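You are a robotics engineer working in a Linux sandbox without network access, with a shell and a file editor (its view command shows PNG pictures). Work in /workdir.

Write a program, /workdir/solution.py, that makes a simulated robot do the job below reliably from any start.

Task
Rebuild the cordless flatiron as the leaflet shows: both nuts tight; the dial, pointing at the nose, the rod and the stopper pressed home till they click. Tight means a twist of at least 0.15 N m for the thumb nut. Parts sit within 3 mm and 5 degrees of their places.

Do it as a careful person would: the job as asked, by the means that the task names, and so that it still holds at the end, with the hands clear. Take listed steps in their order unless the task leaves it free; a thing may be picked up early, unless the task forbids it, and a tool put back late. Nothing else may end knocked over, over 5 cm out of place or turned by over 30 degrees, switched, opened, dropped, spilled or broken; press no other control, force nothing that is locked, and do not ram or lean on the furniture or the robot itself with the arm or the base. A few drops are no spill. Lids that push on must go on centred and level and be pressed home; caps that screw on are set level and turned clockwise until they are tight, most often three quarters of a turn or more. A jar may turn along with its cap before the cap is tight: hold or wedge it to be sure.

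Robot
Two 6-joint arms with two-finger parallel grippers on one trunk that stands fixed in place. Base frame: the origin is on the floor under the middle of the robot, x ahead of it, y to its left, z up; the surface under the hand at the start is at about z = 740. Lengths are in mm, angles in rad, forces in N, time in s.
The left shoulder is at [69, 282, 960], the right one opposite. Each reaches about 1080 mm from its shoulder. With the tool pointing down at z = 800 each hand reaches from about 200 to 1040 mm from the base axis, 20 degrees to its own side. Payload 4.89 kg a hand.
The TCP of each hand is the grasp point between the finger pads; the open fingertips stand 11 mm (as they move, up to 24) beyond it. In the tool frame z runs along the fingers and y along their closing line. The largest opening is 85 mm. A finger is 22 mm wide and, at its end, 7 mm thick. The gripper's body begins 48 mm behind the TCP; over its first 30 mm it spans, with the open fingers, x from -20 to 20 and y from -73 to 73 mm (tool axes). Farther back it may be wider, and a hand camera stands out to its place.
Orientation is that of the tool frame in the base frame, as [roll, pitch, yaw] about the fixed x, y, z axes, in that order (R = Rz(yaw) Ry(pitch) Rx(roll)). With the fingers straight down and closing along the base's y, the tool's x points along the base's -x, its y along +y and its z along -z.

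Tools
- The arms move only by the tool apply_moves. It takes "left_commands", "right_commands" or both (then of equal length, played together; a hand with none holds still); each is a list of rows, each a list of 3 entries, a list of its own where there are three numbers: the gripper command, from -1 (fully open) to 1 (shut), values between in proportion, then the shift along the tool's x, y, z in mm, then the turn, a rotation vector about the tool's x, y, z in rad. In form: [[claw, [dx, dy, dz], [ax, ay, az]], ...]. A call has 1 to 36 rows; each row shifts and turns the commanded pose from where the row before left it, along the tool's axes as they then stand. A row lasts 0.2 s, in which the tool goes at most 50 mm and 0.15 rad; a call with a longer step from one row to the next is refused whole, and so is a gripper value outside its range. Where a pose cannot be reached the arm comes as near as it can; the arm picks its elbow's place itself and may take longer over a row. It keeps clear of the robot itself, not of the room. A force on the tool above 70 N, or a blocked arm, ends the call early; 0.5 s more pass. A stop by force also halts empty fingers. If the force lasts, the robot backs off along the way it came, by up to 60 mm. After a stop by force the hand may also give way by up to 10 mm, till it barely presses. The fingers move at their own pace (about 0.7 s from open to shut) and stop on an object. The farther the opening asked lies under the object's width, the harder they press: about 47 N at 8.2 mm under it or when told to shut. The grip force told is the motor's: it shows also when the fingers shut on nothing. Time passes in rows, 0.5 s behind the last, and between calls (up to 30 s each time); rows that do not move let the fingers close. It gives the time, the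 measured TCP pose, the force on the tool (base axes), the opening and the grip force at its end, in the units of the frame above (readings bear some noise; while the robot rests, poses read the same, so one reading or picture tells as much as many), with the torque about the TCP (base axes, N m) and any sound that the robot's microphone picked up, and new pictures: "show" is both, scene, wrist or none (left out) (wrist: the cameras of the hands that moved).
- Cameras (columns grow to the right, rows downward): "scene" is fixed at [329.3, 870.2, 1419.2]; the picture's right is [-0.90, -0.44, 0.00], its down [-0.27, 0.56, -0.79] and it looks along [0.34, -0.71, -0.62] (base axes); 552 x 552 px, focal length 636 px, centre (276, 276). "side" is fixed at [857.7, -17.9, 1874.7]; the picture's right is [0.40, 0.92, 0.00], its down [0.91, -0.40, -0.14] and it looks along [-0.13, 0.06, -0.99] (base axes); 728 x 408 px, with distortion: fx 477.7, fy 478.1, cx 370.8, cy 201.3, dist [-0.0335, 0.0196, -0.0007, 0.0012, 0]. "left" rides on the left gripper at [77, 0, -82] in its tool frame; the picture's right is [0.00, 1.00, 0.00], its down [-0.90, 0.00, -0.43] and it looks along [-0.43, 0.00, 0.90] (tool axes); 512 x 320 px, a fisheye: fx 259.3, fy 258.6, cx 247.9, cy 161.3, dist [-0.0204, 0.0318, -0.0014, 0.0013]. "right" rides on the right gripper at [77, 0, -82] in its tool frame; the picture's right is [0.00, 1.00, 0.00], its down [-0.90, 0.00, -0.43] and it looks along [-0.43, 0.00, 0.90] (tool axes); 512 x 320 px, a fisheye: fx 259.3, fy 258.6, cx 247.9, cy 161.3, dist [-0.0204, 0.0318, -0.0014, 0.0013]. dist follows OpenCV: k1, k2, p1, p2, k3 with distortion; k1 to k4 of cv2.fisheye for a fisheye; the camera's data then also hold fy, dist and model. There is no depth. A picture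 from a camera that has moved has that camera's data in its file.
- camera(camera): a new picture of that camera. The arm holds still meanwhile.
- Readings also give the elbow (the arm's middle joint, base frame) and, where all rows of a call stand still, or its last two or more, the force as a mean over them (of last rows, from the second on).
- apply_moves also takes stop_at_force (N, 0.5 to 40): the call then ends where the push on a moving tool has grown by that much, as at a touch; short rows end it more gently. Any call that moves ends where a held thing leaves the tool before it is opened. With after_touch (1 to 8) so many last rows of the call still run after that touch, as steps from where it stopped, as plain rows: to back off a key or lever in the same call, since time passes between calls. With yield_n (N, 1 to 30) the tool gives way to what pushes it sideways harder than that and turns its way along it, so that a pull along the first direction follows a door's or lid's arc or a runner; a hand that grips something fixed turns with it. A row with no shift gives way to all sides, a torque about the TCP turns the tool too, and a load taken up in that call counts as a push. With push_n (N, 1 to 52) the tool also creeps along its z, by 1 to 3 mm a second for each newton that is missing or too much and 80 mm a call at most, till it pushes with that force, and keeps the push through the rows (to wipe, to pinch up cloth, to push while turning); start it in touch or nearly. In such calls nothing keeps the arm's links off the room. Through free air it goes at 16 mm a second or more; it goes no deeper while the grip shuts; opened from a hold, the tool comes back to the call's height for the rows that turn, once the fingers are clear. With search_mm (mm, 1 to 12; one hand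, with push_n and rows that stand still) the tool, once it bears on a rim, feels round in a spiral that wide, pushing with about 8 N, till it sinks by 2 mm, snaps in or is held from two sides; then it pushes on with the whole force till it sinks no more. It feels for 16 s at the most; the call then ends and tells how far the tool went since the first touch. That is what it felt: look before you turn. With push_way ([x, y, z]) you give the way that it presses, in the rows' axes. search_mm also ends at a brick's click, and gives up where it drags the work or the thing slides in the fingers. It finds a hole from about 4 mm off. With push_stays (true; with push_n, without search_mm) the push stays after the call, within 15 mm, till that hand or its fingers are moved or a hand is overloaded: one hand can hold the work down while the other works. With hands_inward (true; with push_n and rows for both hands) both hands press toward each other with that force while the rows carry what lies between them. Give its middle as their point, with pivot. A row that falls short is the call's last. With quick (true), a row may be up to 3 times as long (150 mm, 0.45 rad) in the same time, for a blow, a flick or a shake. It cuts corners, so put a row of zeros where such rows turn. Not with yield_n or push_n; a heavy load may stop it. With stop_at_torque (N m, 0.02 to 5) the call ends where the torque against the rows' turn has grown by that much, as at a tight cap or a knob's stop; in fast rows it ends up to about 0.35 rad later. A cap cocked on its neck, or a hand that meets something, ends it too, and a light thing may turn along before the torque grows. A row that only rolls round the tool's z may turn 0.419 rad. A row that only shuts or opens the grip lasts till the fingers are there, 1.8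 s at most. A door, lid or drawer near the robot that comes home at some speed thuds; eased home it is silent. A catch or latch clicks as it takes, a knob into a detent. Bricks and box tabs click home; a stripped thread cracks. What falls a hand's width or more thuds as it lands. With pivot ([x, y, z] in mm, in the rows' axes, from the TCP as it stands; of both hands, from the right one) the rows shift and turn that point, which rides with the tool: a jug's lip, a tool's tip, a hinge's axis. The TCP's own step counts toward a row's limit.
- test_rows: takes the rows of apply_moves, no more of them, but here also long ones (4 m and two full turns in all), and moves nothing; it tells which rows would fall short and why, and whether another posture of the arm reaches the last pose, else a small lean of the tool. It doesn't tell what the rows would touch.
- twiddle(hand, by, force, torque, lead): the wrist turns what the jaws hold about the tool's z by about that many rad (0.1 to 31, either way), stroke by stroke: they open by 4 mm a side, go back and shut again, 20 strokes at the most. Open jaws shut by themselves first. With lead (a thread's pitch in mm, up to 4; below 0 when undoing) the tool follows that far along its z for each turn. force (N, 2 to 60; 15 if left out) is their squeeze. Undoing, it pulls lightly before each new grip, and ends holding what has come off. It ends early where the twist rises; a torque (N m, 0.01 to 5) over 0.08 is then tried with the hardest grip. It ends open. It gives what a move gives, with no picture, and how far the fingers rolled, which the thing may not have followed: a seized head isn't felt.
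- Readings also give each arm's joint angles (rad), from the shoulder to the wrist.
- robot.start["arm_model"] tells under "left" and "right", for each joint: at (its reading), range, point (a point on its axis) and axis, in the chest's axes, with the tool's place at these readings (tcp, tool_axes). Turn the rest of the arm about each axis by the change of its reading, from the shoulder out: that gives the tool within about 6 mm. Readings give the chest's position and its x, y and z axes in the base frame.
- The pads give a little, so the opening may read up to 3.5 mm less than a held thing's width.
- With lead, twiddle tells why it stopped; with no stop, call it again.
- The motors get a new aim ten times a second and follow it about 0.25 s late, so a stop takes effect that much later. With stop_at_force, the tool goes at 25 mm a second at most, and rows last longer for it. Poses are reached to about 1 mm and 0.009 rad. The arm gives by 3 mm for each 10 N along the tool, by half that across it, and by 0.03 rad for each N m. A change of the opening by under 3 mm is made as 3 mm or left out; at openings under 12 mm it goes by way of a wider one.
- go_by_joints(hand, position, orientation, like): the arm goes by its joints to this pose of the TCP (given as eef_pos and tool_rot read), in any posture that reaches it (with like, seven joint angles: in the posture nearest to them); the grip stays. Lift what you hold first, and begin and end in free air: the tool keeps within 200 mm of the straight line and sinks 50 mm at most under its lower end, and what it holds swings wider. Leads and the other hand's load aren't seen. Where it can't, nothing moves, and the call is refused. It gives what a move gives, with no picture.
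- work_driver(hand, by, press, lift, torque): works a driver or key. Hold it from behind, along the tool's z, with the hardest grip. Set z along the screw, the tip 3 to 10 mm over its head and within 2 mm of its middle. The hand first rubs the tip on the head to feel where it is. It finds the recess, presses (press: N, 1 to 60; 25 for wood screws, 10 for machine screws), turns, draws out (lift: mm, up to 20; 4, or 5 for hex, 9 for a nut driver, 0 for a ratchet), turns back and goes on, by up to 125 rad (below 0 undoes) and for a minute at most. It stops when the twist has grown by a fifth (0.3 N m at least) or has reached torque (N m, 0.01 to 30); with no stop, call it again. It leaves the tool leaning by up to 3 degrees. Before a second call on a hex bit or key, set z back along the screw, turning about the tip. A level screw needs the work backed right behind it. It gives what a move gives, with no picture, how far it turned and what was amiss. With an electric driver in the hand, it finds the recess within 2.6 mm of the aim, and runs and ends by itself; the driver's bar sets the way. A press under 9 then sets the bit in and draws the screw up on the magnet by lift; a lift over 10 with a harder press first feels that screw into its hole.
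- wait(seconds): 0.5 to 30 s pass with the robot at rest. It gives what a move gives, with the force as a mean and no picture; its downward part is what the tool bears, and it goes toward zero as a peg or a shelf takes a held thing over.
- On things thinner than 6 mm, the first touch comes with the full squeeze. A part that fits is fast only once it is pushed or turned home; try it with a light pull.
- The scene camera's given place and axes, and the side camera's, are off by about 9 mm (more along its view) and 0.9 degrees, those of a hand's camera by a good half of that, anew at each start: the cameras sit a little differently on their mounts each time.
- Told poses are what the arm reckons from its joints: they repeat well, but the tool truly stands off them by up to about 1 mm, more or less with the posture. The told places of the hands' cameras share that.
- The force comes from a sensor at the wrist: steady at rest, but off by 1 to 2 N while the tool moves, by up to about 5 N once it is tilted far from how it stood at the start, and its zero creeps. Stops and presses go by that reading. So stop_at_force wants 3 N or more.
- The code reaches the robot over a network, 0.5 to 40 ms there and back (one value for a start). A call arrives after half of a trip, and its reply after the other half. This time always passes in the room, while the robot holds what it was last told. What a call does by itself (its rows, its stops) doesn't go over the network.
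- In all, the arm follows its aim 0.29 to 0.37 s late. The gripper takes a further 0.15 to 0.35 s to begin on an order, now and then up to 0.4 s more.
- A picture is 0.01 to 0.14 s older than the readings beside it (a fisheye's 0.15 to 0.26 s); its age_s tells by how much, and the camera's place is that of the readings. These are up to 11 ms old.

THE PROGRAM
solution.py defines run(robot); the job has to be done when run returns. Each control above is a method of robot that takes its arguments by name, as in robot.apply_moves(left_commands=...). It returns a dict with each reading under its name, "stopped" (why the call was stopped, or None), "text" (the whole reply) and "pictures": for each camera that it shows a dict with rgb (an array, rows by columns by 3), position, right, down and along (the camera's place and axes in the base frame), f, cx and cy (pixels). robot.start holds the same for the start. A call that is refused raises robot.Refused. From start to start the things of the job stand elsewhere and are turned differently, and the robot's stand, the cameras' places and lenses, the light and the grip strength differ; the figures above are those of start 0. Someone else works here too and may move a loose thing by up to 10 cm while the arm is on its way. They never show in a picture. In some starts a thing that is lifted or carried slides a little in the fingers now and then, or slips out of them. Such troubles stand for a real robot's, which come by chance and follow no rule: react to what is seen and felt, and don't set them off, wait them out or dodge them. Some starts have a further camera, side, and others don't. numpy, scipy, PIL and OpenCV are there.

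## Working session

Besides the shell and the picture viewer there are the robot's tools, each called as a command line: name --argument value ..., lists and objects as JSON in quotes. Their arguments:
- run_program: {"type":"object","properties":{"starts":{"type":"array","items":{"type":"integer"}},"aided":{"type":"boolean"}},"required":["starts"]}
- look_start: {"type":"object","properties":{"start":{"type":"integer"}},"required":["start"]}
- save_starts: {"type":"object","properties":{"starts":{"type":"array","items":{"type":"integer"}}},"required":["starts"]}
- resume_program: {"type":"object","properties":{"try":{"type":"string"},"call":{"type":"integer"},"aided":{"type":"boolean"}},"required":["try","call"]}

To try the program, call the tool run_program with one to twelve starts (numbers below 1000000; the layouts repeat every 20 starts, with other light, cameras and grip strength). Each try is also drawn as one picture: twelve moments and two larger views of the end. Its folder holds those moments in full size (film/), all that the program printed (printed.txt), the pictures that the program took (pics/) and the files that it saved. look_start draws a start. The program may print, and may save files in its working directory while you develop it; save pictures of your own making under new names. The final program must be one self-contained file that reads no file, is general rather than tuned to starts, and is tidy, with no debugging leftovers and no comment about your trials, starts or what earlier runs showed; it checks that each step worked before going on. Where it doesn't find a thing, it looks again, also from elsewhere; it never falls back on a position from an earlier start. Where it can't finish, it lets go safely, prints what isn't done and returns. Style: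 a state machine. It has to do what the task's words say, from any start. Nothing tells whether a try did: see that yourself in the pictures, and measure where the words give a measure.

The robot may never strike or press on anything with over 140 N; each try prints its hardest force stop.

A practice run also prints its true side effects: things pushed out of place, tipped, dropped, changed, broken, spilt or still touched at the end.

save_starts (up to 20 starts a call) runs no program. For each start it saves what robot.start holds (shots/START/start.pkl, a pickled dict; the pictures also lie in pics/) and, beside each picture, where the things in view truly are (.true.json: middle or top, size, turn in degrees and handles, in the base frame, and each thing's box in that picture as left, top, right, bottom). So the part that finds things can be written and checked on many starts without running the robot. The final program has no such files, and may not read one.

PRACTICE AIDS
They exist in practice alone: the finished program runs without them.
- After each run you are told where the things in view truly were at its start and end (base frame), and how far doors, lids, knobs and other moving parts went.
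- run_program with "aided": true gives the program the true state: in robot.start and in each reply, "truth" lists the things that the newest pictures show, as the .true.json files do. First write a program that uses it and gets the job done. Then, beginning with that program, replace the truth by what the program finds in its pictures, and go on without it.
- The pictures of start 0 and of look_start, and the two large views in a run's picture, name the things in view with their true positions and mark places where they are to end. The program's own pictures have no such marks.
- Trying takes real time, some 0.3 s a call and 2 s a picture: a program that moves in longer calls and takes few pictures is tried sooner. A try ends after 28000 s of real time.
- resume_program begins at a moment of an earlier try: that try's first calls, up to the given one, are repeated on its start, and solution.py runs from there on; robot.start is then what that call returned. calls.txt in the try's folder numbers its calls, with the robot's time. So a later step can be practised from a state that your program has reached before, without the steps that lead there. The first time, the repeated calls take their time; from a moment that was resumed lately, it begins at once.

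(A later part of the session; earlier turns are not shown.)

View /workdir/m.png

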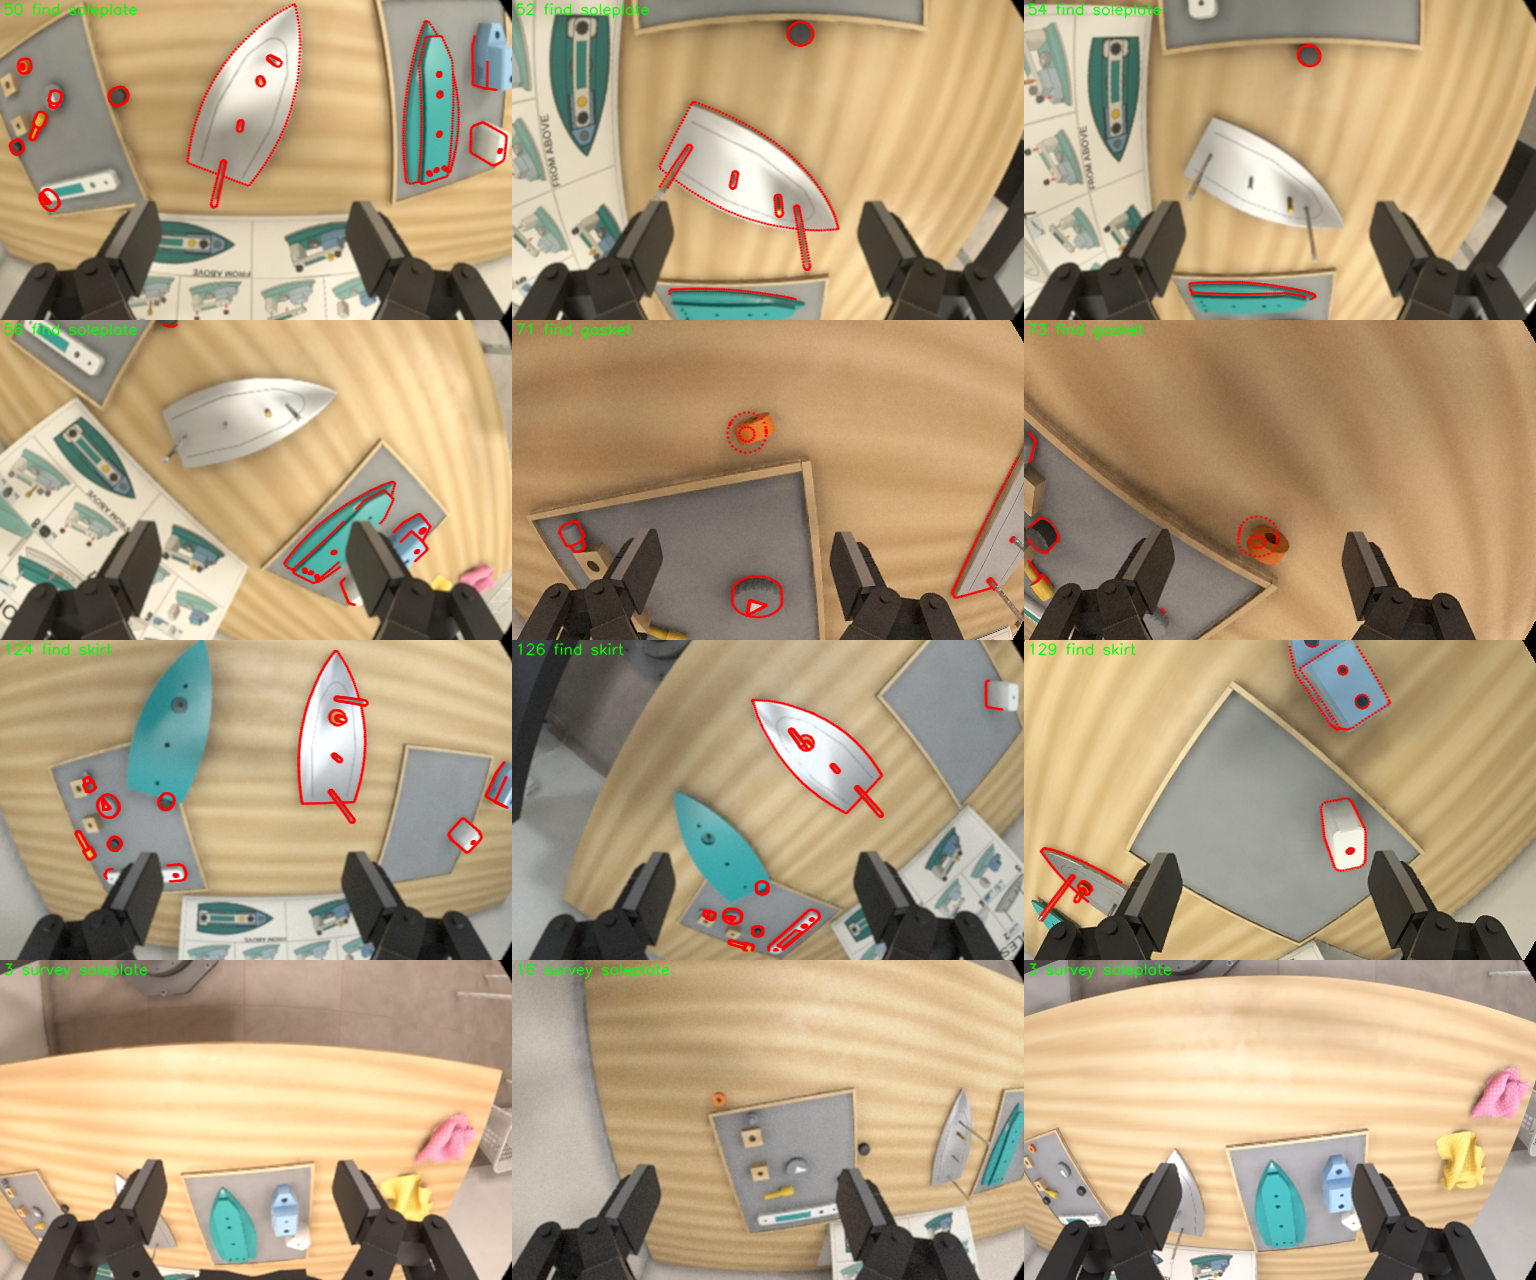

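```bash
cd /workdir/dev; ls; wc -l src/*; cat src/10_geometry.py src/20_models.py src/25_parts.py
```

```text
build.sh
c1.py
c2.py
c3.py
c4.py
cal_left.pkl
cal_right.pkl
col.py
data.py
dbg.py
e1.py
e2.py
e3.py
e4.py
ed.py
fake.py
g1.py
lib0.py
mont.py
mont2.py
mount0.pkl
mount1.pkl
mount10.pkl
mount14.pkl
mount16.pkl
mount18.pkl
mount2.pkl
mount3.pkl
mount4.pkl
mount5.pkl
mount8.pkl
mount9.pkl
off.py
refine.py
rv.py
sm.py
sol.py
src
t1.py
t10.py
t11.py
t12.py
t2.py
t3.py
t4.py
t5.py
t6.py
t7.py
t8.py
t9.py
views.pkl
viz.py
  233 src/10_geometry.py
  157 src/20_models.py
  114 src/25_parts.py
  333 src/30_vision.py
   79 src/35_finding.py
  191 src/40_arm.py
  149 src/50_room.py
  116 src/60_planning.py
  475 src/70_job.py
 1847 total
"""Rebuilds the cordless flatiron in the order of the leaflet.

The hand cameras find every part by fitting a model of its edges to their
pictures.  A state machine then takes each part through finding, gripping,
mounting and checking, and goes back a step whenever a check fails.

Lengths are in mm, angles in rad, poses are 4 x 4 matrices in the base frame.
"""
import itertools
from contextlib import contextmanager, suppress
from dataclasses import dataclass
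from enum import Enum, auto
from functools import cached_property, lru_cache

import cv2
import numpy as np
from scipy.spatial import ConvexHull
from scipy.spatial.transform import Rotation

# --------------------------------------------------------------------------
# Geometry
# --------------------------------------------------------------------------

DEG = np.pi / 180
X, Y, Z = np.eye(3)
FINGERS_DOWN = np.diag([-1.0, 1.0, -1.0])


def frame(xyz=(0, 0, 0), turn=(0, 0, 0)):
    """A pose from a position and a rotation vector or matrix."""
    turn = np.asarray(turn, float)
    pose = np.eye(4)
    pose[:3, :3] = turn if turn.ndim == 2 else cv2.Rodrigues(turn)[0]
    pose[:3, 3] = xyz
    return pose


def inverse(pose):
    return frame(-pose[:3, 3] @ pose[:3, :3], pose[:3, :3].T)


def moved(pose, points):
    return np.asarray(points, float) @ pose[:3, :3].T + pose[:3, 3]


def shifted(pose, by):
    return frame(by) @ pose


def turned(pose, turn, about):
    """The pose turned by a rotation vector about a point, both in base axes."""
    return frame(about, turn) @ frame(-np.asarray(about, float)) @ pose


def turn_of(pose):
    return Rotation.from_matrix(pose[:3, :3]).as_rotvec()


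def yaw_of(pose):
    return np.arctan2(pose[1, 0], pose[0, 0])


def length(vector):
    return np.linalg.norm(vector, axis=-1)


def unit(vector):
    vector = np.asarray(vector, float)
    return vector / (length(vector)[..., None] + 1e-12)


def wrapped(angle, period=2 * np.pi):
    return (angle + period / 2) % period - period / 2


def swing(start, end):
    """The rotation vector that takes one direction to another by the shortest way."""
    axis = np.cross(start, end)
    return unit(axis) * np.arctan2(length(axis), np.dot(start, end))


def gap(first, second):
    """Distance and angle between two poses."""
    return length(first[:3, 3] - second[:3, 3]), length(turn_of(inverse(first) @ second))


def tool_pose(xyz, yaw=0.0, lean=(0, 0, 0)):
    """Fingers down, turned by yaw (at 0 the camera is on the robot's side), then leant."""
    return frame(xyz, lean) @ frame(turn=yaw * Z) @ frame(turn=FINGERS_DOWN)


def attitude(tool):
    """The yaw and the lean that `tool_pose` takes."""
    lean = swing(-Z, tool[:3, 2])
    return yaw_of(frame(turn=-lean) @ tool @ frame(turn=FINGERS_DOWN)), lean


class Shape:
    """A rigid body: convex solids, each given by its corners, and outlines printed on them."""

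    def __init__(self, solids, marks=(), spacing=2.0):
        self.solids = [np.asarray(solid, float) for solid in solids]
        self.marks = [np.asarray(mark, float) for mark in marks]
        self.spacing = spacing
        self.hulls = [ConvexHull(solid) for solid in self.solids]
        planes = [np.unique(hull.equations.round(4), axis=0) for hull in self.hulls]
        self.planes = np.concatenate(planes).astype(np.float32)
        self.first_plane = np.cumsum([0] + [len(p) for p in planes[:-1]])
        self.corners = np.concatenate(self.solids)
        self.low, self.high = self.corners.min(0), self.corners.max(0)
        self.centre = (self.low + self.high) / 2
        self.radius = length(self.corners - self.centre).max()

    def _segments(self):
        """Ends, the normals on both sides and whether it is a mark, for every edge."""
        for hull in self.hulls:
            for face, neighbours in enumerate(hull.neighbors):
                for skipped, other in enumerate(neighbours):
                    left, right = hull.equations[[face, other], :3]
                    if other > face and left @ right < 0.9999:
                        start, end = hull.points[np.delete(hull.simplices[face], skipped)]
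                        yield start, end, left, right, False
        for mark in self.marks:
            normal = unit(np.cross(mark[1] - mark[0], mark[2] - mark[1]))
            for start, end in zip(mark, np.roll(mark, -1, axis=0)):
                yield start, end, normal, normal, True

    @cached_property
    def edges(self):
        """Short pieces of edge: middles, extents, both normals, and which are marks."""
        pieces = []
        for start, end, left, right, is_mark in self._segments():
            count = max(1, round(length(end - start) / self.spacing))
            step = (end - start) / count
            pieces += [(start + (i + 0.5) * step, step, left, right, is_mark) for i in range(count)]
        return [np.array(column) for column in zip(*pieces)]

    @cached_property
    def skin(self):
        """Sparse points on the body, to test for clearance."""
        points = np.concatenate([self.corners, self.edges[0]])
        cells = np.round(points / max(3.0, self.spacing))
        return points[np.unique(cells, axis=0, return_index=True)[1]]

    @cached_property
    def clouds(self):
        """Points on each solid, close enough to outline it through a fisheye."""
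        on_solid = np.maximum.reduceat(self._heights(self.skin), self.first_plane) < 0.01
        return [np.concatenate([solid, self.skin[on]]) for solid, on in zip(self.solids, on_solid)]

    def _heights(self, points):
        return self.planes[:, :3] @ np.asarray(points, np.float32).T + self.planes[:, 3:]

    def distance(self, points):
        """A lower bound of each point's distance from the body; below zero inside it."""
        return np.maximum.reduceat(self._heights(points), self.first_plane).min(0)

    def hides(self, points, eye, margin):
        """Which points the body, grown by the margin, hides from the eye."""
        near, far = self._heights(points) - margin, self._heights([eye]) - margin
        crossing = near / (near - far + 1e-9)
        enters = np.where(near > 0, np.where(far > 0, 2.0, crossing), 0.0)
        leaves = np.where((far > 0) & (near <= 0), crossing, 1.0)
        return (np.maximum.reduceat(enters, self.first_plane)
                < np.minimum.reduceat(leaves, self.first_plane)).any(0)


@dataclass(eq=False)
class Thing:
    """A body at a pose, and how well the pictures bear that out (0 to 1)."""
    shape: Shape
    pose: np.ndarray
    score: float = 0.0

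    @property
    def centre(self):
        return moved(self.pose, self.shape.centre)

    @property
    def corners(self):
        return moved(self.pose, self.shape.corners)

    def distance(self, points, within=60.0):
        """Each point's distance from the thing, capped at `within`."""
        local = moved(inverse(self.pose), points)
        outside = length(np.maximum(0, np.maximum(self.shape.low - local, local - self.shape.high)))
        near = outside < within
        result = np.full(len(local), float(within))
        if near.any():
            inner = self.shape.distance(local[near])
            result[near] = np.minimum(within, np.where(outside[near] > 0, np.maximum(inner, outside[near]), inner))
        return result

    def hides(self, points, eye, margin):
        back = inverse(self.pose)
        points, eye = moved(back, points), moved(back, eye)
        near = length(np.cross(unit(points - eye), self.shape.centre - eye)) < self.shape.radius + margin
        hidden = np.zeros(len(points), bool)
        if near.any():
            hidden[near] = self.shape.hides(points[near], eye, margin)
        return hidden


def box(xs, ys, zs):
    return np.array(list(itertools.product(xs, ys, zs)), float)


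def circle(radius, z, x=0.0, y=0.0, sides=16):
    angles = np.arange(sides) * 2 * np.pi / sides
    radius *= 2 / (1 + np.cos(np.pi / sides))
    return np.stack([x + radius * np.cos(angles), y + radius * np.sin(angles), np.full(sides, z)], 1)


def lathe(profile, x=0.0, y=0.0, sides=24):
    """An upright round solid from (radius, z) pairs."""
    return np.concatenate([circle(radius, z, x, y, sides) for radius, z in profile])


def mirrored(*layers):
    """A solid that is symmetric in y, from layers (z, [(x, half width), ...])."""
    return np.array([(x, side * y, z) for z, outline in layers for x, y in outline for side in (1, -1)])


def rounded(start, end, half_width, radius):
    """Half the outline of a rectangle with round corners."""
    arc = [(radius * (1 - np.cos(a)), half_width - radius * (1 - np.sin(a))) for a in np.linspace(0, np.pi / 2, 4)]
    return [(start + dx, y) for dx, y in arc] + [(end - dx, y) for dx, y in arc]


def rectangle(xs, ys, z):
    return box(xs, ys, [z])[[0, 2, 3, 1]]


# --------------------------------------------------------------------------
# Shapes.  A part's z is up as it sits in the iron, with 0 at its underside;
# its x runs from the nose to the heel, with 0 at the (front) hole.
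# --------------------------------------------------------------------------

NOZZLE_X, SPINDLE_X, REAR_X, FILLER_X = 28.0, 87.0, 147.0, -32.0
STUD_TOP, NOZZLE_TOP, SPINDLE_TOP = 110.0, 46.0, 40.0
SOLE_RIM, SOLE_TOP, SKIRT_TOP, SHELF_TOP, TANK_TOP, HANDLE_TOP = 8.0, 10.0, 30.0, 57.6, 85.0, 101.0
SOLE_WIDTHS = np.array([0.8, 14.6, 25.2, 33.4, 41.0, 46.2, 50.3, 52.8, 53.6, 53.2, 51.7, 49.0, 45.4])


def sole_outline(nose, heel, scale=1.0):
    return list(zip(np.linspace(nose, heel, len(SOLE_WIDTHS)), scale * SOLE_WIDTHS))


def pin(radius, foot, top, x, y=0.0):
    return lathe([(radius, foot), (radius, top - 0.9 * radius), (0.5 * radius, top)], x, y, sides=12)


SOLEPLATE = Shape(
    [mirrored((0, sole_outline(-72, 168)), (SOLE_RIM, sole_outline(-72, 168))),
     pin(3, SOLE_TOP, STUD_TOP, 0), pin(3, SOLE_TOP, STUD_TOP, REAR_X),
     pin(3.8, SOLE_TOP, NOZZLE_TOP, NOZZLE_X), pin(3, SOLE_TOP, SPINDLE_TOP, SPINDLE_X)],
    spacing=4)

SKIRT = Shape(
    [mirrored((0, sole_outline(-71, 167.5, 0.99)), (5.8, sole_outline(-71, 167.5, 0.98)),
              (9.3, sole_outline(-64, 166.5, 0.875))),
     mirrored(*[(z, [(-50.4, 10.2), (-15, 26.2), (165.2, 26.4)]) for z in (9.3, 20)]),
     pin(2.5, 20, 27, REAR_X, 16), pin(2.5, 20, 27, REAR_X, -16)],
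    [circle(3.3, 20), circle(4.3, 20, NOZZLE_X), circle(3.8, 20, SPINDLE_X), circle(3.3, 20, REAR_X)],
    spacing=4)

TANK = Shape(
    [mirrored((0, [(-49, 10.4), (-15, 26), (44, 26)]), (26.8, [(-48.3, 10), (-15, 26), (44, 26)]),
              (28.6, [(-46.6, 8), (-15, 25), (44, 25)])),
     mirrored((28.6, [(-17.6, 23.6), (44, 23.6)]), (50, [(-16.4, 21.5), (41.6, 21.5)]),
              (55, [(-15.2, 18.6), (41, 18.6)]))],
    [circle(3.3, 55), circle(5.4, 55, NOZZLE_X), circle(6.1, 28.6, FILLER_X)],
    spacing=3)

HEEL = Shape(
    [mirrored((0, rounded(-17, 17, 26, 6.5)), (52.4, rounded(-15.9, 15.9, 24.5, 7)),
              (55, rounded(-14.5, 14.5, 23, 5.6)))],
    [circle(3.3, 55)], spacing=3)

HANDLE = Shape(
    [mirrored((0, rounded(-14.7, 161.7, 13, 9)), (3.5, rounded(-16.3, 163.3, 15, 9.5)),
              (13.5, rounded(-16.2, 163.2, 15, 9.5)), (16, rounded(-15, 162, 14, 9)))],
    [circle(3.3, 16), circle(5.3, 16, NOZZLE_X), circle(3.3, 16, REAR_X), rectangle((49.7, 126.2), (-9, 9), 16.6)],
    spacing=3)

GASKET = Shape([lathe([(10.9, 0), (10.9, 9.5)])], [circle(4.3, 9.5), circle(4.3, 0)[::-1]])
DIAL = Shape([lathe([(20.1, 0), (19.8, 11), (19, 12.5)], sides=32)],
             [[(-18.4, 0, 12.7), (2.2, -7.4, 12.7), (2.2, 7.4, 12.7)]] * 4)  # the crisp pointer outweighs the knurl
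NUT = Shape([lathe([(10.4, 0), (11.6, 1.2), (11.6, 14.5), (8.9, 16)])])
ROD = Shape([lathe([(2.6, 0), (4.9, 1.5), (5, 40.2)]), lathe([(8.6, 40.2), (9, 41.2), (8.8, 58.6), (7.3, 60)])])
STOPPER = Shape([lathe([(4.6, 0), (5.6, 1.2), (6.3, 8.2)]), lathe([(7.4, 8.2), (9, 9.2), (9, 21), (6.4, 22.8)])],
                spacing=1.5)

TRAY_FLOOR = 6.0
TRAY_WALLS = [box((-125, 125), (-155, 155), (0, TRAY_FLOOR)),
              box((-125, -119), (-155, 155), (0, 11)), box((119, 125), (-155, 155), (0, 11)),
              box((-125, 125), (-155, -149), (0, 11)), box((-125, 125), (149, 155), (0, 11))]
FELT_BORDER = rectangle((-118.7, 118.7), (-148.7, 148.7), TRAY_FLOOR)
TRAY = Shape(TRAY_WALLS, [FELT_BORDER], spacing=8)
FITTINGS_TRAY = Shape(
    TRAY_WALLS + [box((44, 76), (-116, -84), (TRAY_FLOOR, 18)), box((45, 75), (-45, -15), (TRAY_FLOOR, 26))],
    [FELT_BORDER, circle(6.2, 18, 60, -100), circle(5.5, 26, 60, -30)], spacing=8)

LEAFLET = Shape(
    [mirrored((0, [(0, 210), (193, 210)]), (265, [(141, 210)]))],
    [moved(frame(turn=-62 * DEG * Y), rectangle((0, 300), (-210, 210), 0))], spacing=12)

TURNING_HAND = Shape([lathe([(28, 0), (55, 50), (108, 100), (108, 155), (65, 330)], sides=12)], spacing=20)
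SEARCH_PATCH = Shape([lathe([(radius, 0), (radius, 1)]) for radius in (40, 110)], spacing=30)


@dataclass(frozen=True)
class Paint:
    """A colour as `View.tone` gives it, with the table's brightness as zero."""
    tone: tuple
    spread: tuple


WOOD = Paint((0.19, -0.36, 0.0), (0.11, 0.20, 1.0))
NEUTRAL = Paint((0.02, -0.06, 0.0), (0.10, 0.16, 1.0))
FELT = Paint((0.01, -0.05, -0.22), (0.10, 0.16, 0.3))
PRINT = Paint((-0.30, -0.02, 0.0), (0.70, 0.22, 2.5))
WHITE = Paint((0.02, -0.08, 0.50), (0.10, 0.16, 0.42))
BLACK = Paint((0.02, -0.06, -1.10), (0.15, 0.20, 0.6))
TEAL = Paint((-0.90, -0.04, -0.1), (0.50, 0.20, 1.0))
BLUE = Paint((-0.26, 0.16, -0.1), (0.22, 0.16, 1.0))
ORANGE = Paint((0.64, -0.80, -0.4), (0.22, 0.50, 1.0))
YELLOW = Paint((0.23, -1.20, -0.1), (0.16, 0.55, 1.0))


@dataclass(frozen=True, eq=False)
class Kind:
    """How a thing looks and lies: `period` is the turn about its z after which it looks the same."""
    shape: Shape
    paint: Paint
    chart_height: float
    period: float = 2 * np.pi
    rests: tuple = (0 * Y,)
    painted: float = 0.4
    loose: bool = True
    least: float = 0.35


TRAYS = ("tray", "other tray")
NUTS = ("front nut", "rear nut")
KINDS = {
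    **dict.fromkeys(TRAYS, Kind(TRAY, FELT, 6, np.pi, loose=False, least=0.2)),
    "leaflet": Kind(LEAFLET, PRINT, 5, np.pi / 2, loose=False),
    "skirt": Kind(SKIRT, TEAL, 14),
    "tank": Kind(TANK, BLUE, 25),
    "soleplate": Kind(SOLEPLATE, NEUTRAL, 8, loose=False),
    "handle": Kind(HANDLE, WHITE, 18, painted=0.3),
    "heel block": Kind(HEEL, WHITE, 45, np.pi),
    "gasket": Kind(GASKET, ORANGE, 10, 0.0),
    "rod": Kind(ROD, YELLOW, 13, 0.0, (84 * DEG * Y,)),
    **dict.fromkeys(NUTS, Kind(NUT, BLACK, 14, 0.0)),
    "dial": Kind(DIAL, WHITE, 16, painted=0.07),
    "stopper": Kind(STOPPER, NEUTRAL, 18, 0.0, (92 * DEG * Y, np.pi * Y, 0 * Y), least=0.18),
}


def fingertip(width):
    """How far the fingertips stand beyond the TCP at this opening."""
    return np.sqrt(57.5 ** 2 - (width / 2 - 5.5) ** 2) - 33


@lru_cache(maxsize=None)
def gripper_shape(width):
    """The hand in its tool frame, for an opening in whole mm."""
    tip, inner = fingertip(width), width / 2
    solids = [box((-20, 20), (-42, 42), (-100, -48)),
              lathe([(30, -92), (39, -110), (39, -200)], sides=12),
              box((-58, -32), (-18, 18), (-150, -78)),
              [(x, y, z) for x, z in ((83, -79), (62, -88), (104, -114), (83, -125)) for y in (-14, 14)],
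              [(x, y, z) for x, z in ((72, -103), (72, -113), (38, -116), (38, -126)) for y in (-5, 5)]]
    for side in (1, -1):
        solids += [box((-11, 11), (side * inner, side * (inner + 7)), (tip - 39, tip)),
                   box((-8, 8), (side * inner, side * (inner + 13.5)), (tip - 39, tip - 7)),
                   np.concatenate([box((-14, 14), (side * (inner + 2), side * (inner + 15)), [tip - 39]),
                                   box((-14, 14), [side * (inner + 30)], [tip - 48]),
                                   box((-19.5, 19.5), (side * 12, side * 72), [-84])])]
    return Shape(solids, spacing=5)


@lru_cache(maxsize=None)
def finger_shape(width):
    """The part of the hand that its own camera sees."""
    return Shape(gripper_shape(width).solids[:1] + gripper_shape(width).solids[5:])


# --------------------------------------------------------------------------
# The parts: how each is held, where it goes and how it is made fast
# --------------------------------------------------------------------------

ANY_YAW = tuple(range(0, 360, 15))


@dataclass(frozen=True, eq=False)
class Grasp:
    """The tool's pose in a part's frame, with the part's width there; `cant` leans the hand sideways to reach far."""
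    pose: np.ndarray
    width: float
    pitch: float
    cant: float
    cost: float


def grasps(point, width, yaws, tips, pitches=(0, 12, 30), cost=0.0):
    """Grasps about a point, angles in degrees; `tips` are the fingertips' offsets (aside, beyond) from it, best first."""
    result = []
    pitches = sorted({(i, sign * pitch) for i, pitch in enumerate(pitches) for sign in (1, -1)})
    for yaw, (i, pitch), (j, (aside, beyond)) in itertools.product(yaws, pitches, enumerate(tips)):
        pose = tool_pose(point, yaw * DEG) @ frame(turn=pitch * DEG * Y) @ frame((aside, 0, beyond - fingertip(width)))
        result += [Grasp(pose, width, pitch, cant * DEG, cost + 0.7 * i + 0.7 * j + abs(cant))
                   for cant in ((0, 10, -10) if pitch == 0 else (0,))]
    return result


def straight(*depths):
    return [(0, depth) for depth in depths]


SLANTED_TIPS = [(0, 7), (0, 4.5), (5.5, 5), (-5.5, 5), (0, 2), (4, 3), (-4, 3), (0, -1.5)]
PLUG_PITCHES = (0, 45, 50, 40, 90, 180, 75, 105, 135)
PLUG_MOUNTS = (0, -40, -45, -50)


@dataclass(frozen=True, eq=False)
class Part:
    """`seat` is where its origin ends up in the iron, `entry` the height at which it meets its pin or hole."""
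    grasps: list
    seat: tuple = (0, 0, 0)
    entry: float = 0.0
    mount_pitches: tuple = (0,)
    fastening: str = ""
    pinch: float = 9.0
    play: float = 12 * DEG

    @property
    def slack(self):
        """How far above its seat the part may come to rest before it is made fast."""
        return {"press": 5.0, "screw": 7.5}.get(self.fastening, 2.5)


PARTS = {
    "soleplate": Part(grasps((0, 0, 100), 6, (90, 270), straight(29), (0,))
                      + grasps((REAR_X, 0, 100), 6, (90, 270), straight(29), (0,), cost=3)),
    "gasket": Part(grasps((0, 0, 4.7), 21.8, ANY_YAW, straight(3.2, 2, 0.5, -1.5)),
                   (NOZZLE_X, 0, SOLE_TOP), NOZZLE_TOP, pinch=3.5),
    "skirt": Part([grasp for x in (66, 50, 82, 36, 98)
                   for grasp in grasps((x, 0, 15), 52.7, (0, 180), straight(4), cost=abs(x - 66) / 8)],
                  (0, 0, SOLE_TOP), STUD_TOP),
    "dial": Part(grasps((0, 0, 6), 41, ANY_YAW, straight(3.5, 2, 0)),
                 (SPINDLE_X, 0, SKIRT_TOP), SPINDLE_TOP, fastening="press", play=3 * DEG),
    "heel block": Part(grasps((0, 0, 45), 32.8, (90, 270), straight(20, 12))
                       + grasps((0, 0, 45), 50.4, (0, 180), straight(20, 12)),
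                       (REAR_X, 0, SKIRT_TOP), STUD_TOP, play=4 * DEG),
    "tank": Part(grasps((6, 0, 24), 52, (0, 180), straight(6))
                 + grasps((13, 0, 45), 60, (90, 270), straight(10), cost=6),
                 (0, 0, SKIRT_TOP), STUD_TOP, play=4 * DEG),
    "handle": Part([grasp for x in (74, 58, 90, 42, 106)
                    for grasp in grasps((x, 0, 8), 30, (0, 180), straight(5, 2), cost=abs(x - 74) / 8)],
                   (0, 0, TANK_TOP), STUD_TOP),
    **{name: Part(grasps((0, 0, 8), 23.5, ANY_YAW, straight(5, 3, 1)), 
                  (x, 0, HANDLE_TOP), STUD_TOP, fastening="screw")
       for name, x in zip(NUTS, (0, REAR_X))},
    "stopper": Part(grasps((0, 0, 15.5), 18, ANY_YAW, SLANTED_TIPS, PLUG_PITCHES)
                    + grasps((0, 0, 10.5), 18, ANY_YAW, straight(1.5), (135,), cost=2),
                    (FILLER_X, 0, SHELF_TOP - 8), SHELF_TOP, PLUG_MOUNTS, "press"),
    "rod": Part(grasps((0, 0, 50), 18, ANY_YAW, SLANTED_TIPS, PLUG_PITCHES)
                + grasps((0, 0, 28), 9.8, (0, 180), straight(4, 2), (90, 84), cost=4)
                + grasps((0, 0, 14), 9.8, (0, 180), straight(3, 1.5), (90, 84), cost=6),
                (NOZZLE_X, 0, HANDLE_TOP - 40), HANDLE_TOP, PLUG_MOUNTS, "press"),
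}


@lru_cache(maxsize=None)
def assembled(names):
    """The shape of the iron with these parts on it."""
    shapes = [(KINDS[name].shape, np.array(PARTS[name].seat)) for name in names]
    return Shape([solid + seat for shape, seat in shapes for solid in shape.solids],
                 [mark + seat for shape, seat in shapes for mark in shape.marks], spacing=3)


def alike(name, pose):
    """The poses in which the part looks and works as in this one."""
    step = KINDS[name].period or 15 * DEG
    return [pose @ frame(turn=yaw * Z) for yaw in np.arange(0, 2 * np.pi - 0.01, step)]


def misplacement(name, pose, seat):
    """How far a part is beside its seat, above it, and turned out of it (for a round part: tilted)."""
    offset = inverse(seat) @ pose
    askew = abs(yaw_of(offset)) if KINDS[name].period else length(swing(Z, offset[:3, 2]))
    return length(offset[:2, 3]), moved(offset, KINDS[name].shape.centre * (1, 1, 0))[2], askew


def unrolled(pose):
    """The pose of a round part, rolled about its axis until its y is level."""
    axis = pose[:3, 2]
    side = unit(np.cross(Z, axis)) if abs(axis[2]) < 0.995 else unit(np.cross(axis, X))
    return frame(pose[:3, 3], np.stack([np.cross(side, axis), side, axis], 1))
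```

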